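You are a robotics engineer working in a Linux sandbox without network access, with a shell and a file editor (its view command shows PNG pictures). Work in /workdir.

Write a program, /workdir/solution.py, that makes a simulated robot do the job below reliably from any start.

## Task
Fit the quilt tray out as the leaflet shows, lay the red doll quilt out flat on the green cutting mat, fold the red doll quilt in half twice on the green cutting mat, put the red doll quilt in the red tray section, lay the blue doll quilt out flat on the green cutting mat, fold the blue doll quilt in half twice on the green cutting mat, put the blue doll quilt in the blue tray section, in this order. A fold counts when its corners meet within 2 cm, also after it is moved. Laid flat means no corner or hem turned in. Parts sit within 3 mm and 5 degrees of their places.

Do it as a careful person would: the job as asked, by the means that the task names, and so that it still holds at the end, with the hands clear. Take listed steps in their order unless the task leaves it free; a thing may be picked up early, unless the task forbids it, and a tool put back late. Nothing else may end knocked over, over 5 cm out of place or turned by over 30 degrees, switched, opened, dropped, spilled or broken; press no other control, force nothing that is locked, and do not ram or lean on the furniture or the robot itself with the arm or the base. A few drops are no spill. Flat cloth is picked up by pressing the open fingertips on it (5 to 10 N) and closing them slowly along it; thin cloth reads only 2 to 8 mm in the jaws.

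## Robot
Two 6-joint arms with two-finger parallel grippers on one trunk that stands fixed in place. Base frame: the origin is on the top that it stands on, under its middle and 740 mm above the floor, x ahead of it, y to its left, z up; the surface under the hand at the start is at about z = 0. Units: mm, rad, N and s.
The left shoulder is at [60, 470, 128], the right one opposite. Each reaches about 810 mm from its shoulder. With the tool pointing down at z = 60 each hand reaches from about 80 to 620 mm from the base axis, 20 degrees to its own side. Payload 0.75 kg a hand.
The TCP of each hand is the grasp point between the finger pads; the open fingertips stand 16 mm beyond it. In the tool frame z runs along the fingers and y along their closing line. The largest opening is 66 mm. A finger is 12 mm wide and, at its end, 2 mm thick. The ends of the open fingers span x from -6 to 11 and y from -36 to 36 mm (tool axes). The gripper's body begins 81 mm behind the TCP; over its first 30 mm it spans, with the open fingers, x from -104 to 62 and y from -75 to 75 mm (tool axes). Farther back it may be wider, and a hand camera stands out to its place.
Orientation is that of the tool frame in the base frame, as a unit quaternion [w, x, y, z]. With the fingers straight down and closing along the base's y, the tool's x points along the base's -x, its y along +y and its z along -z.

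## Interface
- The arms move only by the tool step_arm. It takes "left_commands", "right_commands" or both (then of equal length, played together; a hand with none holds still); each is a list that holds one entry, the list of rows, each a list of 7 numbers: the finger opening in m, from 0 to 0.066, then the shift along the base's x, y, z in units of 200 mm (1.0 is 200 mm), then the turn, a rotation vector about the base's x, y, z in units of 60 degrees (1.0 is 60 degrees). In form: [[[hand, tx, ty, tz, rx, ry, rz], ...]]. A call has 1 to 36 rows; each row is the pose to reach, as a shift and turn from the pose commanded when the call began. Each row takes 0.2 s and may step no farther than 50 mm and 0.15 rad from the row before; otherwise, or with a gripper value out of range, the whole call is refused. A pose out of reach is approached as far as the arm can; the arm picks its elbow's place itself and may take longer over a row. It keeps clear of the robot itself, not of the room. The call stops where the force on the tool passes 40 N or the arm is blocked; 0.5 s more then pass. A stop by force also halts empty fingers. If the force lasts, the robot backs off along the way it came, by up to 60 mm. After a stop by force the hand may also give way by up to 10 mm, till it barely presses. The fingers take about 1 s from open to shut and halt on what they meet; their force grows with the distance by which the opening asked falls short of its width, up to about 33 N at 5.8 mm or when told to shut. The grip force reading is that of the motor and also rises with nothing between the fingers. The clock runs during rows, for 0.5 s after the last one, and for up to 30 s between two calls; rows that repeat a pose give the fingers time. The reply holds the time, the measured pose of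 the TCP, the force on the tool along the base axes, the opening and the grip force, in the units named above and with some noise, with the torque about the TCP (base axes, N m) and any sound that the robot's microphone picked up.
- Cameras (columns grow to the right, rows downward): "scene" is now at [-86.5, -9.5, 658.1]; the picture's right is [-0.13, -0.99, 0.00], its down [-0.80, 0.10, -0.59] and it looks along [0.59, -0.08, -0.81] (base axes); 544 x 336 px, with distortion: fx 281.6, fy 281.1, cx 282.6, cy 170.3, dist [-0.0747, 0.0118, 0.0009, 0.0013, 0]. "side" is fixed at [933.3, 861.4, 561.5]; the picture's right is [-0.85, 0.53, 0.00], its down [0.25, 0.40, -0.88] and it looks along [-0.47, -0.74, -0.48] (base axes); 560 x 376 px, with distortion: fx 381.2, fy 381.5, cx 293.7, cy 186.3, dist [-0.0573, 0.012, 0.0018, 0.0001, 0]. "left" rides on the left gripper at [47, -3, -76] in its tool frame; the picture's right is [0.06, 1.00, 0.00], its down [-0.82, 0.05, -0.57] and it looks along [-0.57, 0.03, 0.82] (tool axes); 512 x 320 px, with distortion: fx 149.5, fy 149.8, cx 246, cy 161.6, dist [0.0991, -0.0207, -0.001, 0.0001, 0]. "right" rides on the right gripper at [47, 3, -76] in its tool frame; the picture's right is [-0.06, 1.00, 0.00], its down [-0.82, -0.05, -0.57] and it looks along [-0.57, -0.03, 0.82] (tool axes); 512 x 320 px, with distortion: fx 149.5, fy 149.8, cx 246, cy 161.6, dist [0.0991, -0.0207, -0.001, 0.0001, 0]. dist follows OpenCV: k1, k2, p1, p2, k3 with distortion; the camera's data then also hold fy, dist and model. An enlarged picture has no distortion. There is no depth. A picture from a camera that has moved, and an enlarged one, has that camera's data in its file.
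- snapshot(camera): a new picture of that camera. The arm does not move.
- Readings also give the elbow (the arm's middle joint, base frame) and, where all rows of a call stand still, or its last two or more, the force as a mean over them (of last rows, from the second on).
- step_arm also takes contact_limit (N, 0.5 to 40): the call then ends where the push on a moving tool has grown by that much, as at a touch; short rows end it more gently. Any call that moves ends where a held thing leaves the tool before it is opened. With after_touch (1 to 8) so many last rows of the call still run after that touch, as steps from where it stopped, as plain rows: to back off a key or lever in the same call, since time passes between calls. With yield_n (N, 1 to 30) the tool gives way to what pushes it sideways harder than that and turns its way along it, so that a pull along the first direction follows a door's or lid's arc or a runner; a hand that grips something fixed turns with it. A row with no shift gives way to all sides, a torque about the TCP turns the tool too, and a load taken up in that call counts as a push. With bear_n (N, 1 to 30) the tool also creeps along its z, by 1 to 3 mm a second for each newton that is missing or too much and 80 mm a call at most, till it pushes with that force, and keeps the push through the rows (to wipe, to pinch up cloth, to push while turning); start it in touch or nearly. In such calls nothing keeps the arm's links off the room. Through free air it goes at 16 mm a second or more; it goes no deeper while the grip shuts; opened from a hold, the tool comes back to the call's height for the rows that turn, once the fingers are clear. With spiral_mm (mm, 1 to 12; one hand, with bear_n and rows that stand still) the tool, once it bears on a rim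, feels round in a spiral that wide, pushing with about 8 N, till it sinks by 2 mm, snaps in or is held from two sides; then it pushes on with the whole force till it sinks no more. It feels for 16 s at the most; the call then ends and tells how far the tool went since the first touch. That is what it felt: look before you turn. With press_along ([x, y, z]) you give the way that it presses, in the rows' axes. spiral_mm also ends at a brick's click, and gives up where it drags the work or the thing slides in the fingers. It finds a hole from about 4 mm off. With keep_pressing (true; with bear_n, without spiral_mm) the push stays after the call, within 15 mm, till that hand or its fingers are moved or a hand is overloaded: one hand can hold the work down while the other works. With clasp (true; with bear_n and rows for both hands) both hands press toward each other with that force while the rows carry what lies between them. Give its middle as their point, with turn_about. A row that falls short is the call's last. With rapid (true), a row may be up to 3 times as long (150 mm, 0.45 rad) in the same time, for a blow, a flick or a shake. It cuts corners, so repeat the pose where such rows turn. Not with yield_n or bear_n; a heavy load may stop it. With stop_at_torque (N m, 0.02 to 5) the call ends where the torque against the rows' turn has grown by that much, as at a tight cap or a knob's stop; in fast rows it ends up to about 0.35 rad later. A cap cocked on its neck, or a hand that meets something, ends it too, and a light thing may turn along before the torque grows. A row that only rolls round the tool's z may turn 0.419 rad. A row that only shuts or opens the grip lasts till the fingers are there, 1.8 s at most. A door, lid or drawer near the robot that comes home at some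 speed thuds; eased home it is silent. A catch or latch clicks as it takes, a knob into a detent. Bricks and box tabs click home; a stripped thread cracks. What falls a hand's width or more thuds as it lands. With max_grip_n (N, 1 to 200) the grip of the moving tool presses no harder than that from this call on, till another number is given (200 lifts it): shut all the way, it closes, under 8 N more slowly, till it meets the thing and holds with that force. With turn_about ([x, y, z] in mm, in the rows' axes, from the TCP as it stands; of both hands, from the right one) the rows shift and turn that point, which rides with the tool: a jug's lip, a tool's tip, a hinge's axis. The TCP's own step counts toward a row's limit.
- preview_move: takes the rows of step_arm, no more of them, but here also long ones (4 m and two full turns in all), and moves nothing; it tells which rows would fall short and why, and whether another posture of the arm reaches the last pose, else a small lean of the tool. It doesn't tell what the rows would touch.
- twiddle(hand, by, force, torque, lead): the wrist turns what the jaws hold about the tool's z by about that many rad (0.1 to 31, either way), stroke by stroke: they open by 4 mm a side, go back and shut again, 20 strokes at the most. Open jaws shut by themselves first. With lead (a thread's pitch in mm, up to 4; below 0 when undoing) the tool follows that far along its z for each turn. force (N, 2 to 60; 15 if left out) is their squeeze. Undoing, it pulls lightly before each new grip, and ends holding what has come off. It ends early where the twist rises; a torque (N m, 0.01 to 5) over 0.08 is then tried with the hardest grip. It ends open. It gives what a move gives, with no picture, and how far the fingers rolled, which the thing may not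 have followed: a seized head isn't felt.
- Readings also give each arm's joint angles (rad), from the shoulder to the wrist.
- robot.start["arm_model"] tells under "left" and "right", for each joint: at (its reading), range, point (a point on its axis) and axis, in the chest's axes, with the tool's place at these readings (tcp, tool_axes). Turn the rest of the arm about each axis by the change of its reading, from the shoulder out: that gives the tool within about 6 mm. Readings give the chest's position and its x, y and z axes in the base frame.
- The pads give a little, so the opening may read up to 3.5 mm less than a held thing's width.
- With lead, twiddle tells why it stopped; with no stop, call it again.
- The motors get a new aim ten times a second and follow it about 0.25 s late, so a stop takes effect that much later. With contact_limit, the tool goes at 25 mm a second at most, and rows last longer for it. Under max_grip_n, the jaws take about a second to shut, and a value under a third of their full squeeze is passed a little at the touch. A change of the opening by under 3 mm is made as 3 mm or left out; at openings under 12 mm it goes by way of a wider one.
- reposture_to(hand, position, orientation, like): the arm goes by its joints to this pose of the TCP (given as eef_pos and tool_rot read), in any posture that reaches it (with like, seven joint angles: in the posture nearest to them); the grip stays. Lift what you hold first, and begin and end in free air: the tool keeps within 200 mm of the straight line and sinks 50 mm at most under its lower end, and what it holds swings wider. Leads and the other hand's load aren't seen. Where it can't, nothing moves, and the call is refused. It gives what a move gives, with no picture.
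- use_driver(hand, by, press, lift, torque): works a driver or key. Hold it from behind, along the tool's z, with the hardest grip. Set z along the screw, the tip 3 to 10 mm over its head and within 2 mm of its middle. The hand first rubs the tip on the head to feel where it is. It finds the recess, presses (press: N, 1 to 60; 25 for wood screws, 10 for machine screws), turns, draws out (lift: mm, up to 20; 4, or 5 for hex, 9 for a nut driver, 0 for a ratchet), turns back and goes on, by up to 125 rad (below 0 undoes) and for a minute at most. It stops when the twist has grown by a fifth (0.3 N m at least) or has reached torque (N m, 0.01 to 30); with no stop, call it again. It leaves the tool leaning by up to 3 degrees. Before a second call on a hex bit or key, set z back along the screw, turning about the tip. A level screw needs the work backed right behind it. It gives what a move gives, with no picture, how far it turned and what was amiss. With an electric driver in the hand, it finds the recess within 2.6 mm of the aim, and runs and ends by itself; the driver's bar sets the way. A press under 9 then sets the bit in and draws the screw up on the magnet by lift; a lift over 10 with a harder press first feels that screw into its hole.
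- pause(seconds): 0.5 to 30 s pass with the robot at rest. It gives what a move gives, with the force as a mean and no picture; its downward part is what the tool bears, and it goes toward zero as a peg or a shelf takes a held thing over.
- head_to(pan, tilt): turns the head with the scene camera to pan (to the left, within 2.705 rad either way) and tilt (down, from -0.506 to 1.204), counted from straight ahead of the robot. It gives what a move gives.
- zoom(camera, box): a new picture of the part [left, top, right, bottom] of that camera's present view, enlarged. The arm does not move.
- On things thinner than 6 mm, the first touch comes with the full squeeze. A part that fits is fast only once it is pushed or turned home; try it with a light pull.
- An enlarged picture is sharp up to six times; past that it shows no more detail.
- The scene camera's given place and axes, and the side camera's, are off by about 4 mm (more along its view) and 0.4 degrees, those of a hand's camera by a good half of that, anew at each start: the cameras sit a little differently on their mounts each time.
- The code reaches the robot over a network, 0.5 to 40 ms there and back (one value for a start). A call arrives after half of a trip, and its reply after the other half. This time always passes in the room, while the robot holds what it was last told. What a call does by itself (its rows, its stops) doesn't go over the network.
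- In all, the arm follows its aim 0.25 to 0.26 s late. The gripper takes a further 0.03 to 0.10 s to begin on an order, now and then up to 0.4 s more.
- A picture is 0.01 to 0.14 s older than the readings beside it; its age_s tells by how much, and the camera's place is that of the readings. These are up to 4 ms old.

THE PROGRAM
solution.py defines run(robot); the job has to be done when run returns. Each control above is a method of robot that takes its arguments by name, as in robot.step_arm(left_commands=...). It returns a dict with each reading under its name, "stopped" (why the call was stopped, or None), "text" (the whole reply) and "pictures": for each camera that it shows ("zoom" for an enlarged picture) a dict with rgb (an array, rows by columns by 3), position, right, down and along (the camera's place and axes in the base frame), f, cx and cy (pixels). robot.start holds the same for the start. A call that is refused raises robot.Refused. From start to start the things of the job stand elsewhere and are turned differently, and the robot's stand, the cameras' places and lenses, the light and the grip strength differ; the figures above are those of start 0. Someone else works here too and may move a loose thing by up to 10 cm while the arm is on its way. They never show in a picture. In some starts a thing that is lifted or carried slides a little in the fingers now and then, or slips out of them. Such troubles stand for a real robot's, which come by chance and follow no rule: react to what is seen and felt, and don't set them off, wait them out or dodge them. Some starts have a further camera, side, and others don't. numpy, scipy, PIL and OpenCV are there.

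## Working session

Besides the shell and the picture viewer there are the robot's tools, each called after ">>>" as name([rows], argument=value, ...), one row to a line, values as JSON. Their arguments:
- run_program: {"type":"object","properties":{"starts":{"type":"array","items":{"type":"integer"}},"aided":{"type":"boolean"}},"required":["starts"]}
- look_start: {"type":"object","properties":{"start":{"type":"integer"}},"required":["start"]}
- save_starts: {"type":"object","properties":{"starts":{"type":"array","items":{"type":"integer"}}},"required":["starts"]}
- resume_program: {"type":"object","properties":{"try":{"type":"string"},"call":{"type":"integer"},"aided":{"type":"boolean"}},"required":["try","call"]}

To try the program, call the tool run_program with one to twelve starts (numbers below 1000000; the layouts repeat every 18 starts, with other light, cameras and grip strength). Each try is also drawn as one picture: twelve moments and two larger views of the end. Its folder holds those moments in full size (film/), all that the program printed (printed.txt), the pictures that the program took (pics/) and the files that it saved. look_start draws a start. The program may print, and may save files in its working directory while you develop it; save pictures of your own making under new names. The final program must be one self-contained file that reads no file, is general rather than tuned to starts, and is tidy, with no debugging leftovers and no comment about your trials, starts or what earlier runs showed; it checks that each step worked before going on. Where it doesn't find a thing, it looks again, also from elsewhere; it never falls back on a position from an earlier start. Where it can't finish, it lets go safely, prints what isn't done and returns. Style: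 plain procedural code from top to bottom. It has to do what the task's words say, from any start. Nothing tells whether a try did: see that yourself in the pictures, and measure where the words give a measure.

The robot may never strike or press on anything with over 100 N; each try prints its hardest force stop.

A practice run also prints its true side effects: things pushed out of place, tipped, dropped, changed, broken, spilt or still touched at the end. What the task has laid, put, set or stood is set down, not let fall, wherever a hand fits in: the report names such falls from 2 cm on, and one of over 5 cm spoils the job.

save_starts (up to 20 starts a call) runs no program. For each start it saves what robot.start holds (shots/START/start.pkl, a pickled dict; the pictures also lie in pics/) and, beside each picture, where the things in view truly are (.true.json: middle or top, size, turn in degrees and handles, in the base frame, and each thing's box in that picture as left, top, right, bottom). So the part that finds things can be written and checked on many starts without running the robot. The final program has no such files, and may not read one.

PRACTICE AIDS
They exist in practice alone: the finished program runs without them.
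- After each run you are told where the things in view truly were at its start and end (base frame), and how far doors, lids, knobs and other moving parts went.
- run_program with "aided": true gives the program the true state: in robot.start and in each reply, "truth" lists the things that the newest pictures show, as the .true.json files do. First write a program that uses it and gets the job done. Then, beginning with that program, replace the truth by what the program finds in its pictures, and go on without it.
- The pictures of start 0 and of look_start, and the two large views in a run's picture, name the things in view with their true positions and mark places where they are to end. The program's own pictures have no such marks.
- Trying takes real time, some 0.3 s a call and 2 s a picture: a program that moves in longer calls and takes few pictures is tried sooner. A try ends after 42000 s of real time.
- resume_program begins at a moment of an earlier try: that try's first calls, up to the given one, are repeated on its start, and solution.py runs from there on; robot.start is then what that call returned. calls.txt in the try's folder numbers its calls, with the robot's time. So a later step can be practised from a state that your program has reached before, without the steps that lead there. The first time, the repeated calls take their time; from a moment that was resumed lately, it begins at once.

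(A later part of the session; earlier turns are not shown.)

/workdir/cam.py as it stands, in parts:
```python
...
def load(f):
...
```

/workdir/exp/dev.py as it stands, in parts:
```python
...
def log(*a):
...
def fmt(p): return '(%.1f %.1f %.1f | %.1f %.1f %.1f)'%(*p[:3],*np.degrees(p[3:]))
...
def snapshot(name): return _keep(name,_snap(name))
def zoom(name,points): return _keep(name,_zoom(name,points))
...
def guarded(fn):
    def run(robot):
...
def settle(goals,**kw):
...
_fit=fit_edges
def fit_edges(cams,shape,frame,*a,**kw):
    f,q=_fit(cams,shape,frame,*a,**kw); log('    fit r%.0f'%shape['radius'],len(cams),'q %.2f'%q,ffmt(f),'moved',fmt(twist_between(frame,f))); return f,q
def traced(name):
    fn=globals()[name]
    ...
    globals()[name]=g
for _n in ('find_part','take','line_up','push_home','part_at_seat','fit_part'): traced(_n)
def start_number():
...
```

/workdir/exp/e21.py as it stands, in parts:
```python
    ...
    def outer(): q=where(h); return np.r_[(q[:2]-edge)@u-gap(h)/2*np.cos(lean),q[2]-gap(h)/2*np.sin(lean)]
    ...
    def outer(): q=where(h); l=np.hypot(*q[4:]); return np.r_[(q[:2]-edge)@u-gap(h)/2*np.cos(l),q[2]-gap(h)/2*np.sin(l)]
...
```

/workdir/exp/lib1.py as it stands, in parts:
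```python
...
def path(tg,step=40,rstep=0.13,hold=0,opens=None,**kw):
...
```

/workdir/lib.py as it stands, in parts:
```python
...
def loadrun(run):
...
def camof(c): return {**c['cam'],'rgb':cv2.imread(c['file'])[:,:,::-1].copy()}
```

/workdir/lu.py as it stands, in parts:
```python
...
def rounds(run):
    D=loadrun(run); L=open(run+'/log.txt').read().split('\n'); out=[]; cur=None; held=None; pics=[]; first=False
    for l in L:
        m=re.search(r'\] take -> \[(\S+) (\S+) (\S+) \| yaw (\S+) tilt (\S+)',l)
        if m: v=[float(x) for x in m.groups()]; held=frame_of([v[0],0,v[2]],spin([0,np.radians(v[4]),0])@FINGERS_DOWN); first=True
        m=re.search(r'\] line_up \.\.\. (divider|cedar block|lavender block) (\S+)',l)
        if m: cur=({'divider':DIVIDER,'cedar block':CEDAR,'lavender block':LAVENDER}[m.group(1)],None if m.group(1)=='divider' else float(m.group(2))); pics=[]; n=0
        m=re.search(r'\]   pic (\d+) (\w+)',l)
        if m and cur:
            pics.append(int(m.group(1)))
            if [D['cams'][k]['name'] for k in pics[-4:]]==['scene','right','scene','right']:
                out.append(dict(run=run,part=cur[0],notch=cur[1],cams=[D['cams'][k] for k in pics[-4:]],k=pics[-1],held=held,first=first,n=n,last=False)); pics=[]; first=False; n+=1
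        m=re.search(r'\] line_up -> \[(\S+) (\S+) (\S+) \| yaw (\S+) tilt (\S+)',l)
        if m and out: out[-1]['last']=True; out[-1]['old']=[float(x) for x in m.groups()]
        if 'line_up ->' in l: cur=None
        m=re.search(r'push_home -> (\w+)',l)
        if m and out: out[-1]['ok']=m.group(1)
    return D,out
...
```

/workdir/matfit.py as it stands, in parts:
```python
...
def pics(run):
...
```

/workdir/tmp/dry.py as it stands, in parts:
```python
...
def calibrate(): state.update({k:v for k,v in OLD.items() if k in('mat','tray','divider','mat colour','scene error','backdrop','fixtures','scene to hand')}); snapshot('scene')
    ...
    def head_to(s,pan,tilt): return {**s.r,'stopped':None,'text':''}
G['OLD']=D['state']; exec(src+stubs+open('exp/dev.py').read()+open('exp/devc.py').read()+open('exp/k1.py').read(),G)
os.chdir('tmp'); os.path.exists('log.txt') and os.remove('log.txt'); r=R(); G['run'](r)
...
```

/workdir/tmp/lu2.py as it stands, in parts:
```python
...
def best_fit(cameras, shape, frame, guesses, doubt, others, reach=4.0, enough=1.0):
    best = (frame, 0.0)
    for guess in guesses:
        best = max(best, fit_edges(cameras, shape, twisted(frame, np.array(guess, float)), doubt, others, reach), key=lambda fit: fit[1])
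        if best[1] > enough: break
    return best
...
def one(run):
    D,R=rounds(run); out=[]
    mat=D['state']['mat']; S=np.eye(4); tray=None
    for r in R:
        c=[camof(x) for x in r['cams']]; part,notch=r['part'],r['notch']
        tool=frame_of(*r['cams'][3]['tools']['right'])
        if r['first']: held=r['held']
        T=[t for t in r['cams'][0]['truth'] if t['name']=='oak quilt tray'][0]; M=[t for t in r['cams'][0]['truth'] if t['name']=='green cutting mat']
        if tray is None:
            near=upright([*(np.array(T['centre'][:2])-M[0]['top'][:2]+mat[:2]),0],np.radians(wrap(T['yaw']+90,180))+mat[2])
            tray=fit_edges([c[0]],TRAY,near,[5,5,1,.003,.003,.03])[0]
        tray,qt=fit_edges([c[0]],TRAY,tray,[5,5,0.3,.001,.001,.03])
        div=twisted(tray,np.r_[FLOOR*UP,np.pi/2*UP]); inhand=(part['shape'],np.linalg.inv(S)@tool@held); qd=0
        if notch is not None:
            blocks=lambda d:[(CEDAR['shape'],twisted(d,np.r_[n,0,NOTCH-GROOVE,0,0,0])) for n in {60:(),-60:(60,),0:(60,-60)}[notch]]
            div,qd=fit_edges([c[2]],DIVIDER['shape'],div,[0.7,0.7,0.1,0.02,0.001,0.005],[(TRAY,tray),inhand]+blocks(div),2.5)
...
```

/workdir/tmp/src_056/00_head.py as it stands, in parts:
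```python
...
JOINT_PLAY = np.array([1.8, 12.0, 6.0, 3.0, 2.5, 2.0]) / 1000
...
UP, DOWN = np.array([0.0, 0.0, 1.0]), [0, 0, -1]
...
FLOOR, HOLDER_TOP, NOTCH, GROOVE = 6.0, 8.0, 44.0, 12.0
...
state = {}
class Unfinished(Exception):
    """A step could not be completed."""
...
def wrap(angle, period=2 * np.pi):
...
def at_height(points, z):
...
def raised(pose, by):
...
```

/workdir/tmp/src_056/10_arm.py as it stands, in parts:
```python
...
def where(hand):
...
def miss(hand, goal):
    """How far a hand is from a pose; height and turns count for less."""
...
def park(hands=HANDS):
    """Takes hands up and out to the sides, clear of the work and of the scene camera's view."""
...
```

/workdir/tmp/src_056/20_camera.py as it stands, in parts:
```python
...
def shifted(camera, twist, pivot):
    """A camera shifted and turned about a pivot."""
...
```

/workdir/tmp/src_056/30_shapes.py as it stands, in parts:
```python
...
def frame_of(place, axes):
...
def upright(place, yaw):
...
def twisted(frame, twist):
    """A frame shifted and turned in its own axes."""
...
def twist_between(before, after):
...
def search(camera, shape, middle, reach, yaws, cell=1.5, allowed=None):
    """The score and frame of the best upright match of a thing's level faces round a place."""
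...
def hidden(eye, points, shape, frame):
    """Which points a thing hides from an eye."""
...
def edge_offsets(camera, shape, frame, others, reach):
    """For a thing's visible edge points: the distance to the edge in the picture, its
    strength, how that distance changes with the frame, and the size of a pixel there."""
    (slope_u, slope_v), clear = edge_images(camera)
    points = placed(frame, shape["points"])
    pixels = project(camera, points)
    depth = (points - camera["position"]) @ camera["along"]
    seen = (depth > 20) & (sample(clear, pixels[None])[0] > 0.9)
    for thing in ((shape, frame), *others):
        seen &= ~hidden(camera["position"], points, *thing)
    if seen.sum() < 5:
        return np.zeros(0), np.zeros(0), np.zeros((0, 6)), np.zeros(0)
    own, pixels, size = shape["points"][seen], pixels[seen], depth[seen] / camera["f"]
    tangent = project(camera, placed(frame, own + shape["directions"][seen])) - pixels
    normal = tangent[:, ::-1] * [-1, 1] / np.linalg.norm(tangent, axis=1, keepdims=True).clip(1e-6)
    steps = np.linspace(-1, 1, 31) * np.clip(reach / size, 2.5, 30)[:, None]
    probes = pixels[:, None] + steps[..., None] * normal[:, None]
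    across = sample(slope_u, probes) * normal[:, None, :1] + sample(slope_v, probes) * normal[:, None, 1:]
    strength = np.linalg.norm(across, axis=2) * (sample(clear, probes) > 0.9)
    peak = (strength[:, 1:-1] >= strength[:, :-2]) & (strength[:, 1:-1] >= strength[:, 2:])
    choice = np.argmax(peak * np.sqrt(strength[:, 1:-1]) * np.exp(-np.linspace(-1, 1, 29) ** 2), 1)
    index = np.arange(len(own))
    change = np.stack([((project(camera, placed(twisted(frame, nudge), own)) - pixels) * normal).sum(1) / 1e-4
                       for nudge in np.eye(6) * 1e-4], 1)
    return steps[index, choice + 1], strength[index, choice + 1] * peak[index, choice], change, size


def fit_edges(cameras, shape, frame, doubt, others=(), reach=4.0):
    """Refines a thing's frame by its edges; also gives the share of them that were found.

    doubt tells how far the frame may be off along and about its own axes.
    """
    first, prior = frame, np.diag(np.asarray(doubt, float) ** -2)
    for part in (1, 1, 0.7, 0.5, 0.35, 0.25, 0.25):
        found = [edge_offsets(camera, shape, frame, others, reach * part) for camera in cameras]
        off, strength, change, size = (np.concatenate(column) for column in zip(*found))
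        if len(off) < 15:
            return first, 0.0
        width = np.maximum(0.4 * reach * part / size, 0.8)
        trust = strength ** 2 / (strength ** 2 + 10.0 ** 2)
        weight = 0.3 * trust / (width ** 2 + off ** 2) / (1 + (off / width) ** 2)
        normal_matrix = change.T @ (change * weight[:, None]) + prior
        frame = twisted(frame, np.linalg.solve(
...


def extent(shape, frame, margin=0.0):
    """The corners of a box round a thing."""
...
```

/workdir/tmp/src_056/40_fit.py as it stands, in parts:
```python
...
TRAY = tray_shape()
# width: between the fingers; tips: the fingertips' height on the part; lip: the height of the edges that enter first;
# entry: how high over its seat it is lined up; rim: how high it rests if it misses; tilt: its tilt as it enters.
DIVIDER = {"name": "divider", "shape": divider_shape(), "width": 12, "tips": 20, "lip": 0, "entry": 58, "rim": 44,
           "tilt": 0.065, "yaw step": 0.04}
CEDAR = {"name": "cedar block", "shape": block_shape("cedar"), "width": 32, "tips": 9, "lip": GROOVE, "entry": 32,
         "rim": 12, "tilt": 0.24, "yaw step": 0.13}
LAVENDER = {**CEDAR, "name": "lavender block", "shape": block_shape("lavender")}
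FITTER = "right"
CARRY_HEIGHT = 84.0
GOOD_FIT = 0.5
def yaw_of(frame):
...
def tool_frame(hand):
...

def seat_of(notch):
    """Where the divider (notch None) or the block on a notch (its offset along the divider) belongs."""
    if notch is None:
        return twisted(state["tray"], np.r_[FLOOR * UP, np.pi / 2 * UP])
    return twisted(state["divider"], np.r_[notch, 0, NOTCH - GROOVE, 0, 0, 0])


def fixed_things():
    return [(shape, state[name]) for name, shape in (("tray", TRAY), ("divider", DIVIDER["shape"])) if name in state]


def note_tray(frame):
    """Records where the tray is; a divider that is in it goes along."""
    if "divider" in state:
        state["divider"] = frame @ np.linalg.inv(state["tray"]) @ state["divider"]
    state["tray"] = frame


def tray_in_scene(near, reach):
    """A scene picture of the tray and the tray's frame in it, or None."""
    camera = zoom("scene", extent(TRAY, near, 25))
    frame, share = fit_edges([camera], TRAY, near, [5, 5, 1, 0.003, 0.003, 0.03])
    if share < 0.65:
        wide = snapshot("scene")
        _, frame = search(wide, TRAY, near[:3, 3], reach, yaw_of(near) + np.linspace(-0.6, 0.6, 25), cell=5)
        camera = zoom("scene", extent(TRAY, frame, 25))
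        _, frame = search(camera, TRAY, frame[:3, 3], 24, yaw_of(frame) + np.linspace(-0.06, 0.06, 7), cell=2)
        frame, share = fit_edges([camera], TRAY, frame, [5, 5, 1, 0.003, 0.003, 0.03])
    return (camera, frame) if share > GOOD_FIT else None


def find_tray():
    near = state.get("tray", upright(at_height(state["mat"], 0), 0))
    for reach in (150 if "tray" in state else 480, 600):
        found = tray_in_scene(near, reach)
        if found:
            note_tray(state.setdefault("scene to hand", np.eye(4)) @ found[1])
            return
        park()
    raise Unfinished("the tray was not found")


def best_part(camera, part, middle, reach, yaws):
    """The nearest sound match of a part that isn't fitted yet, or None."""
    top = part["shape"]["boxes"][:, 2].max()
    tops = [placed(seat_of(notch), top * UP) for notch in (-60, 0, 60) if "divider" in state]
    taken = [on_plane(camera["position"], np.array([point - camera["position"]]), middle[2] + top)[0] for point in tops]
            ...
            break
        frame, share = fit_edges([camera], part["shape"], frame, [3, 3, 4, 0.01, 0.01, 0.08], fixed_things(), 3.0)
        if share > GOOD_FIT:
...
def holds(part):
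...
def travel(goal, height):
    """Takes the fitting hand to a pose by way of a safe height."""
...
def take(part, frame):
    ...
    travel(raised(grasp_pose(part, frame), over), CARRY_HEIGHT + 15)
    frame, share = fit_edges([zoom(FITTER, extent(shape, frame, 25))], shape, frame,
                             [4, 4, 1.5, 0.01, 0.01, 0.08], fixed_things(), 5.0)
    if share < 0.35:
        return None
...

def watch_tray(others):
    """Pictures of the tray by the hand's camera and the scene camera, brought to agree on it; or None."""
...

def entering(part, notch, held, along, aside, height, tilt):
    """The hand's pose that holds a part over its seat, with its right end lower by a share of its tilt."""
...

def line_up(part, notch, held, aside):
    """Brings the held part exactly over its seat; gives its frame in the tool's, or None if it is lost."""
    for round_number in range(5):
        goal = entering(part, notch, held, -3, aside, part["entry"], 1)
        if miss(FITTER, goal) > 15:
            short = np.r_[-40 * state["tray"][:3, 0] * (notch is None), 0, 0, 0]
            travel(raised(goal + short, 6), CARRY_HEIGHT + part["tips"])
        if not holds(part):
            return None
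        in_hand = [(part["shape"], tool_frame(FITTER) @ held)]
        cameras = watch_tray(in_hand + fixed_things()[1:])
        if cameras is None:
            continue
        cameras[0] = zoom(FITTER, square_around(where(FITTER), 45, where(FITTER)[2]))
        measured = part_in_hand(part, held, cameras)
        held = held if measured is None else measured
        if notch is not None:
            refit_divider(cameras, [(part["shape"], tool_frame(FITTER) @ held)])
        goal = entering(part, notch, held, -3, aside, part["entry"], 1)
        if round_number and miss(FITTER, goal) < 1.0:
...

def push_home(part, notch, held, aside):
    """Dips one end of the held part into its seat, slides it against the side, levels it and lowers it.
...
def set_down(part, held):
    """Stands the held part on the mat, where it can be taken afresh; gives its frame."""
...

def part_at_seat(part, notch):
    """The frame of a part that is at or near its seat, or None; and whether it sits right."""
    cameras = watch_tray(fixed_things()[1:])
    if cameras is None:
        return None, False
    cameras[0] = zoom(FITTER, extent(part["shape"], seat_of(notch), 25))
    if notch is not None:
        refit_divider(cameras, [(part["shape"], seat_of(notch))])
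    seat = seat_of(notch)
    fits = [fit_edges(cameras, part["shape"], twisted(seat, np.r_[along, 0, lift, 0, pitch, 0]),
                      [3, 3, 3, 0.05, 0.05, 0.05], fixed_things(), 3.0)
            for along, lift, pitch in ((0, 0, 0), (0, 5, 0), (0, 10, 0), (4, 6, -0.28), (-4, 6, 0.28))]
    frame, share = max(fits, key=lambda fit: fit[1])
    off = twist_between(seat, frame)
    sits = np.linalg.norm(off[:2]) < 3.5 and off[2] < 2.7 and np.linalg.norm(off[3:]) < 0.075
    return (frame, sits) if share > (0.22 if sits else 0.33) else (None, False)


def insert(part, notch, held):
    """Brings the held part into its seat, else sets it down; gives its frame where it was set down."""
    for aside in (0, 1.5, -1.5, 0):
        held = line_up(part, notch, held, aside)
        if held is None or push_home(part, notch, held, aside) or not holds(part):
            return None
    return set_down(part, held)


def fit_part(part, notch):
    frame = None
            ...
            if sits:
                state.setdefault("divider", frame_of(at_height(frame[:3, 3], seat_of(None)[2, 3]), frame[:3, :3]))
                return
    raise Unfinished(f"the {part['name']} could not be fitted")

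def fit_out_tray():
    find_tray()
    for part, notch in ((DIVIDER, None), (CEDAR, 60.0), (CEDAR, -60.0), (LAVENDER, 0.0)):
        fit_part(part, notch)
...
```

```bash
cd /workdir; python3 - <<'E'
s=open('src/30_shapes.py').read()
s=s.replace('''    for thing in ((shape, frame), *others):
        seen &= ~hidden(camera["position"], points, *thing)
''','''    for thing in ((shape, frame), *(other for other in others if other[0] is not shape)):
        seen &= ~hidden(camera["position"], points, *thing)
''')
s=s.replace('''def fit_edges(cameras, shape, frame, doubt, others=(), reach=4.0):''','''def fit_edges(camera, shape, frame, doubt, others=(), reach=4.0):''')
s=s.replace('''        found = [edge_offsets(camera, shape, frame, others, reach * part) for camera in cameras]
        off, strength, change, size = (np.concatenate(column) for column in zip(*found))
''','''        off, strength, change, size = edge_offsets(camera, shape, frame, others, reach * part)
''')
s=s.replace('''def extent(shape''','''def best_fit(camera, shape, frame, guesses, doubt, others, reach):
    """The best of the fits that begin at these twists from a frame, and its share."""
    best = (frame, 0.0)
    for guess in guesses:
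        fit = fit_edges(camera, shape, twisted(frame, np.array(guess, float)), doubt, others, reach)
        best = fit if fit[1] > best[1] else best
        if best[1] > 0.62:
            break
    return best


def extent(shape''')
open('src/30_shapes.py','w').write(s)

s=open('src/40_fit.py').read()
a=s.index('def seat_of(notch)'); b=s.index('def best_part(')
s=s[:a]+'''def seat_of(notch):
    """Where the divider (notch None) or the block on a notch (its offset along the divider) belongs."""
    slots = twisted(state["tray"], np.r_[FLOOR * UP, np.pi / 2 * UP])
    return slots if notch is None else twisted(slots @ state["play"], np.r_[notch, 0, NOTCH - GROOVE, 0, 0, 0])


def fixed_things():
    return [(TRAY, state["tray"])] + [(part["shape"], seat_of(notch)) for part, notch in state["fitted"]]


def tray_view(points):
    """An enlarged scene picture, brought to agree with the hand's camera at the tray."""
    return shifted(zoom("scene", points), np.r_[state["scene shift"], 0, 0, 0], np.zeros(3))


def follow_tray(near, reach):
    """Looks for the tray round a frame and records where it is; tells whether it was found."""
    doubt = [5, 5, 0.3, 0.001, 0.001, 0.03]
    frame, share = fit_edges(tray_view(extent(TRAY, near, 25)), TRAY, near, doubt)
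    if share < 0.6:
        yaws = yaw_of(near) + np.linspace(-0.6, 0.6, 25)
        _, frame = search(snapshot("scene"), TRAY, at_height(near[:3, 3], 0), reach, yaws, cell=5)
        camera = tray_view(extent(TRAY, frame, 25))
        _, frame = search(camera, TRAY, frame[:3, 3], 24, yaw_of(frame) + np.linspace(-0.06, 0.06, 7), cell=2)
        frame, share = fit_edges(camera, TRAY, frame, doubt)
    if share > GOOD_FIT:
        state["tray"] = upright(at_height(frame[:3, 3], 0), yaw_of(frame))
    return share > GOOD_FIT


def find_tray():
    near = state.get("tray", upright(at_height(state["mat"], 0), 0))
    for reach in (150 if "tray" in state else 480, 600):
        if follow_tray(near, reach):
            return
        park()
    raise Unfinished("the tray was not found")


'''+s[b:]
s=s.replace('''for notch in (-60, 0, 60) if "divider" in state]''','''for notch in (-60, 0, 60) if state["fitted"]]''')
s=s.replace('''fit_edges([camera], part["shape"]''','''fit_edges(camera, part["shape"]''')
s=s.replace('''    frame, share = fit_edges([zoom(FITTER, extent(shape, frame, 25))], shape, frame,
                             [4, 4, 1.5, 0.01, 0.01, 0.08], fixed_things(), 5.0)
    if share < 0.35:''','''    guesses = [(u, v, z, 0, 0, 0) for z in (0, -HOLDER_TOP) for u in (0, -6, 6) for v in (0, -6, 6)]
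    frame, share = best_fit(zoom(FITTER, extent(shape, frame, 25)), shape, frame, guesses,
                            [4, 4, 1.5, 0.01, 0.01, 0.08], fixed_things(), 5.0)
    if share < 0.35:''')
a=s.index('def watch_tray(others)'); b=s.index('def entering(')
s=s[:a]+'''def seat_view(notch, in_hand):
    """Follows the tray and a divider in it; gives a scene picture of the seat, or None."""
    if not follow_tray(state["tray"], 150):
        return None
    scene = tray_view(extent(DIVIDER["shape"], seat_of(None), 30) + [[0, 0, 0], [0, 0, 40]] * 4)
    if notch is not None:
        frame, share = fit_edges(scene, DIVIDER["shape"], seat_of(None), [0.7, 0.7, 0.1, 0.02, 0.001, 0.005],
                                 fixed_things() + in_hand, 2.5)
        if share > 0.35:
            state["play"] = np.linalg.inv(seat_of(None)) @ frame
    return scene


def seat_error(notch, in_hand):
    """How far to the side the hand's camera sees a seat from where the scene camera puts it.

    The divider's seat shows by the line between the sections, unless the divider itself is over it.
    """
    sideways, shifts = state["tray"][:3, 0], (0, -3, 3, -6, 6)
    if notch is not None:
        shape, frame, guesses = DIVIDER["shape"], seat_of(None) @ state["play"], np.outer(shifts, np.eye(6)[1])
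    elif abs((where(FITTER)[:3] - seat_of(None)[:3, 3]) @ sideways) > 25:
        shape, frame, guesses = TRAY, state["tray"], np.outer(shifts, np.eye(6)[0])
    else:
        return np.zeros(3)
    seen, share = best_fit(snapshot(FITTER), shape, frame, guesses, [2, 2, 2, 0.003, 0.003, 0.005],
                           fixed_things() + in_hand, 2.5)
    return sideways * (sideways @ (seen - frame)[:3, 3]) * (share > 0.35)


def part_in_hand(part, notch, held):
    """Measures a seat and how the part over it sits in the fingers; None where that isn't seen.

    The hand's camera tells the side; the scene camera then tells the way along the seat and the height.
    """
    tool = tool_frame(FITTER)
    scene = seat_view(notch, [(part["shape"], tool @ held)])
    if scene is None:
        return None
    error = seat_error(notch, [(part["shape"], tool @ held)])
    state["scene shift"] += error
    state["tray"][:3, 3] += error
    guesses = [(u, 0, z, 0, pitch, 0) for pitch in (0, -0.1, 0.1, -0.22, 0.22, -0.35, 0.35)
               for z in (0, -5, -10, 5) for u in (0, -5, 5)]
    frame, share = best_fit(shifted(scene, np.r_[error, 0, 0, 0], np.zeros(3)), part["shape"], tool @ held, guesses,
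                            [4, 0.01, 4, 1e-4, 0.08, 1e-4], fixed_things(), 3.0)
    return np.linalg.inv(tool) @ frame if share > 0.42 else None


'''+s[b:]
a=s.index('def line_up('); b=s.index('def push_home(')
s=s[:a]+'''def line_up(part, notch, held, aside):
    """Brings the held part exactly over its seat; gives its frame in the tool's, or None if it isn't seen there."""
    for round_number in range(5):
        goal = entering(part, notch, held, -3, aside, part["entry"], 1)
        if round_number == 0 or miss(FITTER, goal) > 50:
            short = np.r_[-35 * state["tray"][:3, 0] * (notch is None), 0, 0, 0]
            travel(raised(goal + short, 6), CARRY_HEIGHT + part["tips"])
        held = part_in_hand(part, notch, held) if holds(part) else None
        if held is None:
            break
        goal = entering(part, notch, held, -3, aside, part["entry"], 1)
        if round_number and miss(FITTER, goal) < 1.0:
            break
        if miss(FITTER, goal) < 50:
            settle({FITTER: goal}, within=0.6)
    return held


'''+s[b:]
a=s.index('def part_at_seat('); b=s.index('def fit_part(')
s=s[:a]+'''def part_at_seat(part, notch):
    """The frame of a part that is at or near its seat, or None; and whether it sits right."""
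    park([FITTER])
    scene, seat = seat_view(notch, []), seat_of(notch)
    if scene is None:
        return None, False
    guesses = [(along, 0, lift, 0, pitch, 0)
               for along, lift, pitch in ((0, 0, 0), (0, 5, 0), (0, 10, 0), (4, 6, -0.28), (-4, 6, 0.28))]
    frame, share = best_fit(scene, part["shape"], seat, guesses, [3, 0.7, 3, 0.02, 0.05, 0.02], fixed_things(), 3.0)
    off = twist_between(seat, frame)
    sits = abs(off[:3]).max() < 3.3 and np.linalg.norm(off[3:]) < 0.08
    return (frame, sits) if share > 0.35 else (None, False)


def insert(part, notch, held):
    """Brings the held part into its seat, else sets it down; gives its frame where it was set down."""
    for aside in (0, 1.2, -1.2):
        measured = line_up(part, notch, held, aside)
        if measured is None:
            break
        held = measured
        if push_home(part, notch, held, aside):
            return None
    return set_down(part, held) if holds(part) else None


'''+s[b:]
s=s.replace('''                state.setdefault("divider", frame_of(at_height(frame[:3, 3], seat_of(None)[2, 3]), frame[:3, :3]))
''','''                state["fitted"].append((part, notch))
''')
s=s.replace('''def fit_out_tray():
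    find_tray()''','''def fit_out_tray():
    state["fitted"], state["play"], state["scene shift"] = [], np.eye(4), np.zeros(3)
    find_tray()''')
open('src/40_fit.py','w').write(s)
s=open('exp/dev.py').read()
s=s.replace("shape['radius'],len(cams),","shape['radius'],")
s=s.replace("""def fit_edges(cams,shape,frame,*a,**kw):
    f,q=_fit(cams,shape,frame,*a,**kw); log(""","""def fit_edges(cams,shape,frame,*a,**kw):
    f,q=_fit(cams,shape,frame,*a,**kw)
    if q>0.3: log(""").replace("fmt(twist_between(frame,f))); return f,q","fmt(twist_between(frame,f)))\n    return f,q")
s=s.replace("'part_at_seat','fit_part')","'part_at_seat','fit_part','part_in_hand','seat_error')")
open('exp/dev.py','w').write(s)
E
cat > tmp/ps.py <<'E'
# part_at_seat offline on recorded pictures (hand still over the part)
from lib import *
import re
def one(run):
    D=loadrun(run); out=[]; L=open(run+'/log.txt').read().split('\n'); pics=None; mat=D['state']['mat']
    state.update({'fitted':[],'play':np.eye(4),'scene shift':np.zeros(3)}); state.pop('tray',None)
    globals()['park']=lambda *a:None
    for l in L:
        m=re.search(r'\] part_at_seat \.\.\. (divider|cedar block|lavender block) ?(\S*)',l)
        if m: cur=({'divider':DIVIDER,'cedar block':CEDAR,'lavender block':LAVENDER}[m.group(1)],None if m.group(1)=='divider' else float(m.group(2))); pics=[]
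        m=re.search(r'\]   pic (\d+) (\w+)',l)
        if m and pics is not None and m.group(2)=='scene': pics.append(D['cams'][int(m.group(1))])
        if 'part_at_seat ->' in l:
            T=[t for t in pics[0]['truth'] if t['name']=='oak quilt tray'][0]; M=[t for t in pics[0]['truth'] if t['name']=='green cutting mat']
            state['tray']=upright([*(np.array(T['centre'][:2])-M[0]['top'][:2]+mat[:2]),0],np.radians(wrap(T['yaw']+90,180))+mat[2])
            state['tray']=fit_edges(camof(pics[0]),TRAY,state['tray'],[5,5,.3,.001,.001,.03])[0]
            q=[camof(pics[0]),camof(pics[-1])]; import lib; lib.zoom=lambda *a:q.pop(0); lib.park=lambda *a:None; Q=[]
            bf=lib.best_fit
            def b(*a): r=bf(*a); Q.append(r[1]); return r
            lib.best_fit=b
            try: f,s=part_at_seat(*cur)
            except Exception as e: f,s=None,repr(e)
            lib.best_fit=bf
            tw=None if f is None else twist_between(seat_of(cur[1]),f)*[1,1,1,57,57,57]
            out.append((run[5:],cur[0]['name'][:3],cur[1],s,np.round(Q,2),tw,l[-5:])); pics=None
            if s is True or s==True: state['fitted'].append(cur)
    return out
from multiprocessing import Pool
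A=[x for o in Pool(2).map(one,sys.argv[1:]) for x in o]
print(len(A),'q',np.percentile([a[4][0] for a in A if len(a[4])],[0,5,25,50]),'sd',np.std([a[5] for a in A if a[5] is not None],0),'max',np.max(np.abs([a[5] for a in A if a[5] is not None]),0))
for a in A:
    if a[3]!=True or a[4][0]<0.45: print(*a)
E
python3 tmp/ps.py runs/056_start* runs/053_start* runs/049_start*
```

```text
122 q [0.22 0.27 0.55 0.6 ] sd [0.71 0.14 2.06 0.29 0.23 0.21] max [ 2.02  0.35 10.    1.    0.97  0.76]
053_start41 div None False [0.52] [ 0.56 -0.35  8.45 -0.04  0.97 -0.76]  True
053_start41 ced 60.0 False [0.41] [ 1.81 -0.31  7.6   0.73  0.62 -0.33]  True
053_start41 ced -60.0 False [0.24] None  True
053_start41 lav 0.0 False [0.27] None  True
053_start43 ced 60.0 False [0.52] [ 1.73 -0.3   6.5   0.63  0.22 -0.26]  True
053_start43 lav 0.0 False [0.22] None  True
049_start33 div None False [0.25] None False
049_start33 div None False [0.25] None False
049_start38 div None False [0.46] [-0.37 -0.09 10.   -0.78  0.2  -0.18]  True
049_start38 ced 60.0 False [0.44] [ 1.62 -0.35  7.63  1.    0.62 -0.22]  True
049_start38 ced -60.0 False [0.26] None  True
049_start38 lav 0.0 KeyError('robot') [] None  True
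049_start39 lav 0.0 False [0.32] None False
049_start41 div None False [0.45] [-0.3  -0.12  9.8  -0.54  0.32 -0.44]  True
049_start41 ced 60.0 False [0.4] [ 1.19 -0.28  7.31  0.73  0.52 -0.11]  True
049_start41 ced -60.0 False [0.25] None  True
049_start41 lav 0.0 False [0.29] None  True
049_start43 ced 60.0 False [0.29] None  True
```

```bash
cd /workdir; for r in 053_start41 053_start43 049_start38; do grep -E "fit r229|part_at_seat ->" runs/$r/log.txt | head -8 | cut -c1-150; python3 - <<E
from lib import *
D=loadrun('runs/$r'); print(D['state']['mat'],D['state']['scene error'],[ (t['name'],t.get('centre',t.get('top'))) for t in D['cams'][19]['truth'] if t['name'] in('oak quilt tray','green cutting mat')])
E
done
```

```text
[30 46s]     fit r229 1 q 0.13 [377.4 0.0 -0.1 | yaw -0.4 tilt -0.0 -0.0] moved (-1.1 0.0 -0.1 | -0.0 0.0 -0.4)
[32 46s]     fit r229 1 q 0.89 [377.9 -348.6 -0.2 | yaw -0.3 tilt 0.0 -0.0] moved (-0.6 -0.6 -0.2 | -0.0 -0.0 -0.3)
[40 65s]     fit r229 1 q 0.81 [377.9 -348.6 -0.1 | yaw -0.4 tilt 0.1 -0.0] moved (-0.0 0.1 0.1 | -0.0 -0.0 -0.0)
[41 65s]     fit r229 1 q 0.83 [378.3 -349.6 -0.1 | yaw -0.3 tilt -0.1 -0.1] moved (0.4 -1.0 -0.1 | -0.0 0.1 0.0)
[46 69s]     fit r229 1 q 0.82 [377.9 -348.6 -0.1 | yaw -0.4 tilt 0.0 -0.1] moved (-0.4 1.0 0.0 | 0.0 -0.1 -0.1)
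[47 69s]     fit r229 1 q 0.89 [378.0 -349.1 0.1 | yaw -0.4 tilt -0.1 -0.2] moved (-0.3 0.6 0.3 | -0.1 0.0 -0.0)
[55 83s]     fit r229 1 q 0.70 [377.5 -348.8 -0.1 | yaw -0.4 tilt -0.0 -0.1] moved (-0.6 0.3 -0.2 | 0.0 -0.1 -0.1)
[56 83s]     fit r229 1 q 0.53 [377.7 -349.0 -0.1 | yaw -0.5 tilt -0.1 -0.3] moved (0.1 0.2 -0.3 | -0.0 -0.0 -0.0)
[378.57  -0.02   0.01] [-6.24 -8.02  6.27  0.01 -0.    0.  ] [('oak quilt tray', [375.0, -349.0, 25.0]), ('green cutting mat', [380.0, 0.0, 0.0])]
[30 44s]     fit r229 1 q 0.14 [382.1 -0.5 -0.1 | yaw -0.2 tilt -0.0 -0.0] moved (-1.3 1.1 -0.1 | -0.0 0.0 -0.2)
[32 44s]     fit r229 1 q 0.89 [392.2 -361.0 -0.1 | yaw 0.6 tilt 0.1 -0.0] moved (0.7 -0.3 -0.1 | -0.0 -0.1 -0.5)
[41 66s]     fit r229 1 q 0.82 [392.1 -360.9 -0.1 | yaw 0.6 tilt 0.1 -0.0] moved (-0.1 0.1 -0.0 | 0.0 -0.0 0.0)
[42 66s]     fit r229 1 q 0.83 [393.0 -362.3 -0.2 | yaw 0.7 tilt 0.0 -0.0] moved (0.9 -1.5 -0.1 | 0.0 0.1 0.1)
[48 72s]     fit r229 1 q 0.80 [392.2 -361.0 -0.2 | yaw 0.6 tilt 0.1 -0.0] moved (-0.8 1.4 -0.0 | -0.0 -0.1 -0.1)
[49 72s]     fit r229 1 q 0.84 [392.8 -361.6 -0.1 | yaw 0.6 tilt -0.1 -0.0] moved (-0.3 0.9 0.1 | -0.0 0.1 -0.1)
[57 85s]     fit r229 1 q 0.72 [392.0 -360.9 -0.0 | yaw 0.6 tilt 0.0 -0.1] moved (-0.8 0.7 0.1 | -0.0 -0.1 -0.0)
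[58 85s]     fit r229 1 q 0.57 [393.2 -361.5 -0.1 | yaw 0.6 tilt -0.1 -0.1] moved (0.6 0.0 -0.1 | 0.0 0.0 0.0)
[383.41  -1.61   0.01] [ 3.3  -5.95  1.02  0.    0.    0.  ] [('oak quilt tray', [385.0, -360.0, 25.0]), ('green cutting mat', [380.0, 0.0, 0.0])]
[30 45s]     fit r229 1 q 0.19 [380.1 -45.9 -0.2 | yaw 0.6 tilt -0.1 0.0] moved (0.5 -0.5 -0.2 | 0.0 0.1 0.6)
[32 45s]     fit r229 1 q 0.90 [385.9 -412.8 -0.1 | yaw -0.7 tilt 0.1 -0.0] moved (0.5 0.5 -0.1 | -0.0 -0.1 0.5)
[41 68s]     fit r229 1 q 0.75 [385.6 -412.7 0.0 | yaw -0.6 tilt 0.1 -0.0] moved (-0.3 0.0 0.1 | -0.0 0.0 0.0)
[42 68s]     fit r229 1 q 0.69 [386.4 -414.0 -0.0 | yaw -0.8 tilt 0.0 -0.0] moved (0.5 -1.2 0.0 | -0.0 0.0 -0.1)
[49 77s]     fit r229 1 q 0.77 [385.7 -412.7 0.0 | yaw -0.6 tilt 0.1 -0.0] moved (-0.7 1.2 0.1 | -0.0 -0.1 0.1)
[50 77s]     fit r229 1 q 0.79 [386.0 -413.5 0.1 | yaw -0.8 tilt 0.0 -0.2] moved (-0.4 0.4 0.1 | -0.1 0.0 -0.0)
[54 80s]     fit r229 1 q 0.77 [385.7 -412.8 0.1 | yaw -0.6 tilt 0.1 -0.1] moved (-0.3 0.7 -0.0 | 0.1 -0.1 0.1)
[55 80s]     fit r229 1 q 0.86 [385.8 -413.4 0.1 | yaw -0.8 tilt 0.0 -0.3] moved (-0.2 0.1 0.0 | -0.1 -0.0 0.0)
[379.53 -45.36   0.01] [-2.45 -2.    6.71  0.    0.    0.  ] [('oak quilt tray', [382.0, -418.0, 25.0]), ('green cutting mat', [380.0, -50.0, 0.0])]
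```

```bash
cd /workdir; python3 - <<'E'
s=open('src/30_shapes.py').read()
s=s.replace('''def best_fit(camera, shape, frame, guesses, doubt, others, reach):
    """The best of the fits that begin at these twists from a frame, and its share."""''','''def best_fit(camera, shape, frame, guesses, doubt, others=(), reach=4.0, enough=0.62):
    """The best of the fits that begin at these twists from a frame, or the first whose share is enough."""''').replace("if best[1] > 0.62:","if best[1] > enough:")
open('src/30_shapes.py','w').write(s)
s=open('src/40_fit.py').read()
s=s.replace('''    doubt = [5, 5, 0.3, 0.001, 0.001, 0.03]
    frame, share = fit_edges(tray_view(extent(TRAY, near, 25)), TRAY, near, doubt)
''','''    guesses = [(u, v, 0, 0, 0, 0) for u in (0, -7, 7) for v in (0, -7, 7)]
    doubt = [5, 5, 0.3, 0.001, 0.001, 0.03]
    frame, share = best_fit(tray_view(extent(TRAY, near, 25)), TRAY, near, guesses, doubt, enough=0.78)
''').replace("frame, share = fit_edges(camera, TRAY, frame, doubt)","frame, share = best_fit(camera, TRAY, frame, guesses, doubt, enough=0.78)")
open('src/40_fit.py','w').write(s)
s=open('tmp/ps.py').read()
s=s.replace("def b(*a): r=bf(*a); Q.append(r[1]); return r","def b(*a,**k): r=bf(*a,**k); Q.insert(0,r[1]); return r")
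s=s.replace("            state['tray']=fit_edges(camof(pics[0]),TRAY,state['tray'],[5,5,.3,.001,.001,.03])[0]\n","")
s+="print('tray q',np.percentile([a[4][-1] for a in A if len(a[4])],[0,5,25,50]))\n"
open('tmp/ps.py','w').write(s)
E
python3 tmp/ps.py runs/056_start* runs/053_start* runs/049_start*
```

```text
122 q [0.24 0.5  0.57 0.6 ] sd [0.59 0.13 0.52 0.23 0.19 0.18] max [2.   0.27 1.46 0.59 0.52 0.64]
049_start33 div None False [0.24 0.82] None False
049_start33 div None False [0.25 0.82] None False
049_start39 lav 0.0 False [0.32 0.68] None False
tray q [0.64 0.66 0.69 0.7 ]
```

```bash
cd /workdir; python3 - <<'E'
s=open('src/40_fit.py').read()
s=s.replace('''    park([FITTER])
    scene, seat = seat_view''','''    scene, seat = seat_view''')
a=s.index('    for round_number in range(5):'); b=s.index('def push_home(')
s=s[:a]+'''    goal, far = entering(part, notch, held, -3, aside, part["entry"], 1), True
    for round_number in range(5):
        if far:
            travel(raised(goal, 6) - np.r_[part["short"] * state["tray"][:3, 0], 0, 0, 0], CARRY_HEIGHT + part["tips"])
        held = part_in_hand(part, notch, held) if holds(part) else None
        if held is None:
            return None
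        goal = entering(part, notch, held, -3, aside, part["entry"], 1)
        far = miss(FITTER, goal) > part["short"] + 18
        if round_number and miss(FITTER, goal) < 1.0:
            break
        if not far:
            settle({FITTER: goal}, within=0.6)
    return None if far else held


'''+s[b:]
s=s.replace('''# entry: how high over its seat it is lined up; rim: how high it rests if it misses; tilt: its tilt as it enters.''','''# entry: how high over its seat it is lined up; rim: how high it rests if it misses; tilt: its tilt as it enters;
# short: how far beside its seat it waits while the hand's camera looks at that.''')
s=s.replace('''"tilt": 0.065, "yaw step": 0.04}''','''"tilt": 0.065, "short": 35, "yaw step": 0.04}''').replace('''"tilt": 0.24, "yaw step": 0.13}''','''"tilt": 0.24, "short": 0, "yaw step": 0.13}''')
open('src/40_fit.py','w').write(s)
E
cat > exp/k2.py <<'E'
def main():
    calibrate(); fit_out_tray()
run=guarded(main)
E
cat tmp/dry.py mock.py | head -80; ./build.sh k2
```

```text
import sys,glob,os; sys.path.insert(0,'/workdir'); os.chdir('/workdir')
import lib, mock
D=lib.loadrun('runs/049_start37'); cams=[c for c in D['cams'] if c['name']=='scene']; pic=lib.camof([c for c in cams if 'outline' in c][0])
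start=lib.pickle.load(open(sorted(glob.glob('shots/*/start.pkl'))[0],'rb'))
G={}; src=''.join(open(f).read() for f in sorted(glob.glob('src/*.py')))
stubs='''
JOINT_PLAY[:]=0; SIM={}
def calibrate(): state.update({k:v for k,v in OLD.items() if k in('mat','tray','divider','mat colour','scene error','backdrop','fixtures','scene to hand')}); snapshot('scene')
def fit_out_tray(): pass
def note_backdrop(): pass
def find_tray(): pass
def quilt_has_moved(): return False
def rect(d,w,a,c): return turned(np.array([[-d,-w],[d,-w],[d,w],[-d,w]])/2,a)+state['mat'][:2]+c
def ring(c): return np.vstack([np.linspace(a,b,int(np.linalg.norm(a-b)/2),endpoint=False) for a,b in loop(list(c))])
_q0=quilt_outline
def quilt_outline(colour,*a):
    _q0(colour,*a); o=next(SIM['looks']); return None if o is None else ring(rect(*o))
_c0=corner_offset
def corner_offset(*a): _c0(*a); return np.array(next(SIM['offsets']),float)
_l0=lower_corners
def lower_corners(c,g): _l0(c,g); return g+1
_s0=lies_in_section
def lies_in_section(*a): _s0(*a); return next(SIM['in'])
_t0=quilt_at_tray
def quilt_at_tray(c): _t0(c); return next(SIM['tray'])
def gap(h): g=state['readings'][h+'_finger_gap']; return 10. if g<7 else g
flat=(276,298,0.02,(-30,25)); chain=[(296,140,1.57,(-85,20)),(290,140,0.61,(-24,44)),(145,145,0.61,(-80,3)),(145,145,1.55,(-70,97))]
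SIM['looks']=iter([(100,120,0.3,(-50,260)),(200,290,0,(0,20)),flat,flat,*chain,None,None,flat,*chain,flat,*chain])
SIM['offsets']=iter([(20,0),(0,12),(0,-2),(2,0),(0,12),(0,-2),(2,0),(0,12),(0,-2),(2,0)]); SIM['in']=iter([False,True,True]); SIM['tray']=iter([np.array([500,-400,55.]),np.array([240,-330,55.]),None,None,None,None])
'''
class R(mock.Mock):
    def __init__(s): super().__init__(); s.r['head pan, tilt']=[0,0.9]; s.r['truth']=[c for c in cams if c['truth']][-1]['truth']; [s.r.update({h+'_wrist_force':0,h+'_gripper_force':0}) for h in lib.HANDS]; s.start={**s.r,'pictures':start['pictures']}
    def zoom(s,camera,box): return {**s.r,'stopped':None,'text':'','pictures':{'zoom':pic}}
    def snapshot(s,camera): return {**s.r,'stopped':None,'text':'','pictures':start['pictures']}
    def head_to(s,pan,tilt): return {**s.r,'stopped':None,'text':''}
G['OLD']=D['state']; exec(src+stubs+open('exp/dev.py').read()+open('exp/devc.py').read()+open('exp/k1.py').read(),G)
os.chdir('tmp'); os.path.exists('log.txt') and os.remove('log.txt'); r=R(); G['run'](r)
print(max(lib.np.linalg.norm(p-200*A[:,2]-lib.SHOULDER[h]) for h,p,A in r.trace))
# mock.py: ideal robot for dry runs of motion code. usage: from mock import *; then call src functions
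from lib import *
import lib
class Mock:
    class Refused(Exception): pass
    def __init__(s):
        s.r={'t':0.}; s.trace=[]
        for h in HANDS: s.set(h,PARK[h][:3]-TCP_TO_TIP*FINGERS_DOWN[:,2],FINGERS_DOWN); s.r[h+'_finger_gap']=66.
    def set(s,h,p,R):
        x,y,z,w=Rotation.from_matrix(R).as_quat(); s.r[h+'_eef_pos']=list(p); s.r[h+'_tool_rot']=[w,x,y,z]
    def step_arm(s,**kw):
        for h in HANDS:
            rows=kw.get(h+'_commands')
            if not rows: continue
            rows=np.array(rows[0]); assert 1<=len(rows)<=36
            d=np.diff(np.vstack([np.zeros(6),rows[:,1:]]),axis=0); assert np.linalg.norm(d[:,:3],axis=1).max()*200<=50,'step'; assert np.linalg.norm(d[:,3:],axis=1).max()*np.pi/3<=0.16,'turn'; assert 0<=rows[:,0].min() and rows[:,0].max()<=0.066
            w,x,y,z=s.r[h+'_tool_rot']; R=Rotation.from_quat([x,y,z,w]).as_matrix(); p=np.array(s.r[h+'_eef_pos'])
            for row in rows: s.trace.append((h,p+row[1:4]*200,spin(row[4:]*np.pi/3)@R))
            s.set(h,*s.trace[-1][1:]); s.r[h+'_finger_gap']=max(rows[-1,0]*1000,6); n=len(rows)
        s.r['t']+=n*0.2+0.5
        return {**s.r,'stopped':None,'text':''}
def setup(my=0.):
    lib.JOINT_PLAY[:]=0; m=Mock(); state.clear()
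    state.update(robot=m,readings=dict(m.r),opening={h:66. for h in HANDS},slack={h:np.zeros(6) for h in HANDS},offsets={h:np.zeros(18) for h in HANDS},fingers={h:np.zeros(3) for h in HANDS},mat=np.array([380.,my,0]))
    lib.quilt_has_moved=lambda:False
    return m
2099 solution.py
```

```bash
cd /workdir; cat > tmp/dry2.py <<'E'
import sys,glob,os; sys.path.insert(0,'/workdir'); os.chdir('/workdir')
import lib, mock
D=lib.loadrun('runs/056_start47'); pic=lib.camof(D['cams'][19])
start=lib.pickle.load(open(sorted(glob.glob('shots/*/start.pkl'))[0],'rb'))
G={}; src=''.join(open(f).read() for f in sorted(glob.glob('src/*.py')))
stubs='''
JOINT_PLAY[:]=0; import random; random.seed(3)
def calibrate(): state.update({k:v for k,v in OLD.items() if k in('mat','mat colour','scene error')}); snapshot('scene')
_f0=fit_edges
def fit_edges(c,s,f,*a,**k): _f0(c,s,f,*a,**k); return (f if s is not TRAY else upright([378,-365,0],0)),0.8
def find_part(p): return upright([400,-200,8],0.1 if p is DIVIDER else 1.6)
def holds(p): return True
_ph=push_home; N=iter([False]*4+[True]*9)
def push_home(*a): _ph(*a); return next(N)
'''
class R(mock.Mock):
    def __init__(s): super().__init__(); s.r['head pan, tilt']=[0,0.9]; [s.r.update({h+'_wrist_force':0,h+'_gripper_force':0}) for h in lib.HANDS]; s.start={**s.r,'pictures':start['pictures']}
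    def zoom(s,camera,box): return {**s.r,'stopped':None,'text':'','pictures':{'zoom':pic}}
    def snapshot(s,camera): return {**s.r,'stopped':None,'text':'','pictures':start['pictures']}
G['OLD']=D['state']; exec(src+stubs+open('exp/dev.py').read()+open('exp/devc.py').read()+open('exp/k2.py').read(),G)
os.chdir('tmp'); os.path.exists('log.txt') and os.remove('log.txt'); r=R(); G['run'](r)
E
python3 tmp/dry2.py; grep -cE "push_home ->" tmp/log.txt; tail -3 tmp/log.txt
```

```text
wall 7 sim 175
8
[136 171s] part_at_seat -> [378.0 -365.0 38.0 | yaw 90.0 tilt 0.0 0.0] True
[136 171s] fit_part -> None
[137 175s]   move right (250.0 -490.0 200.0 | 0.0 0.0 0.0) err (0.0 0.0 0.0 | -0.0 0.0 -0.0) F 0 gap 54.0 
```

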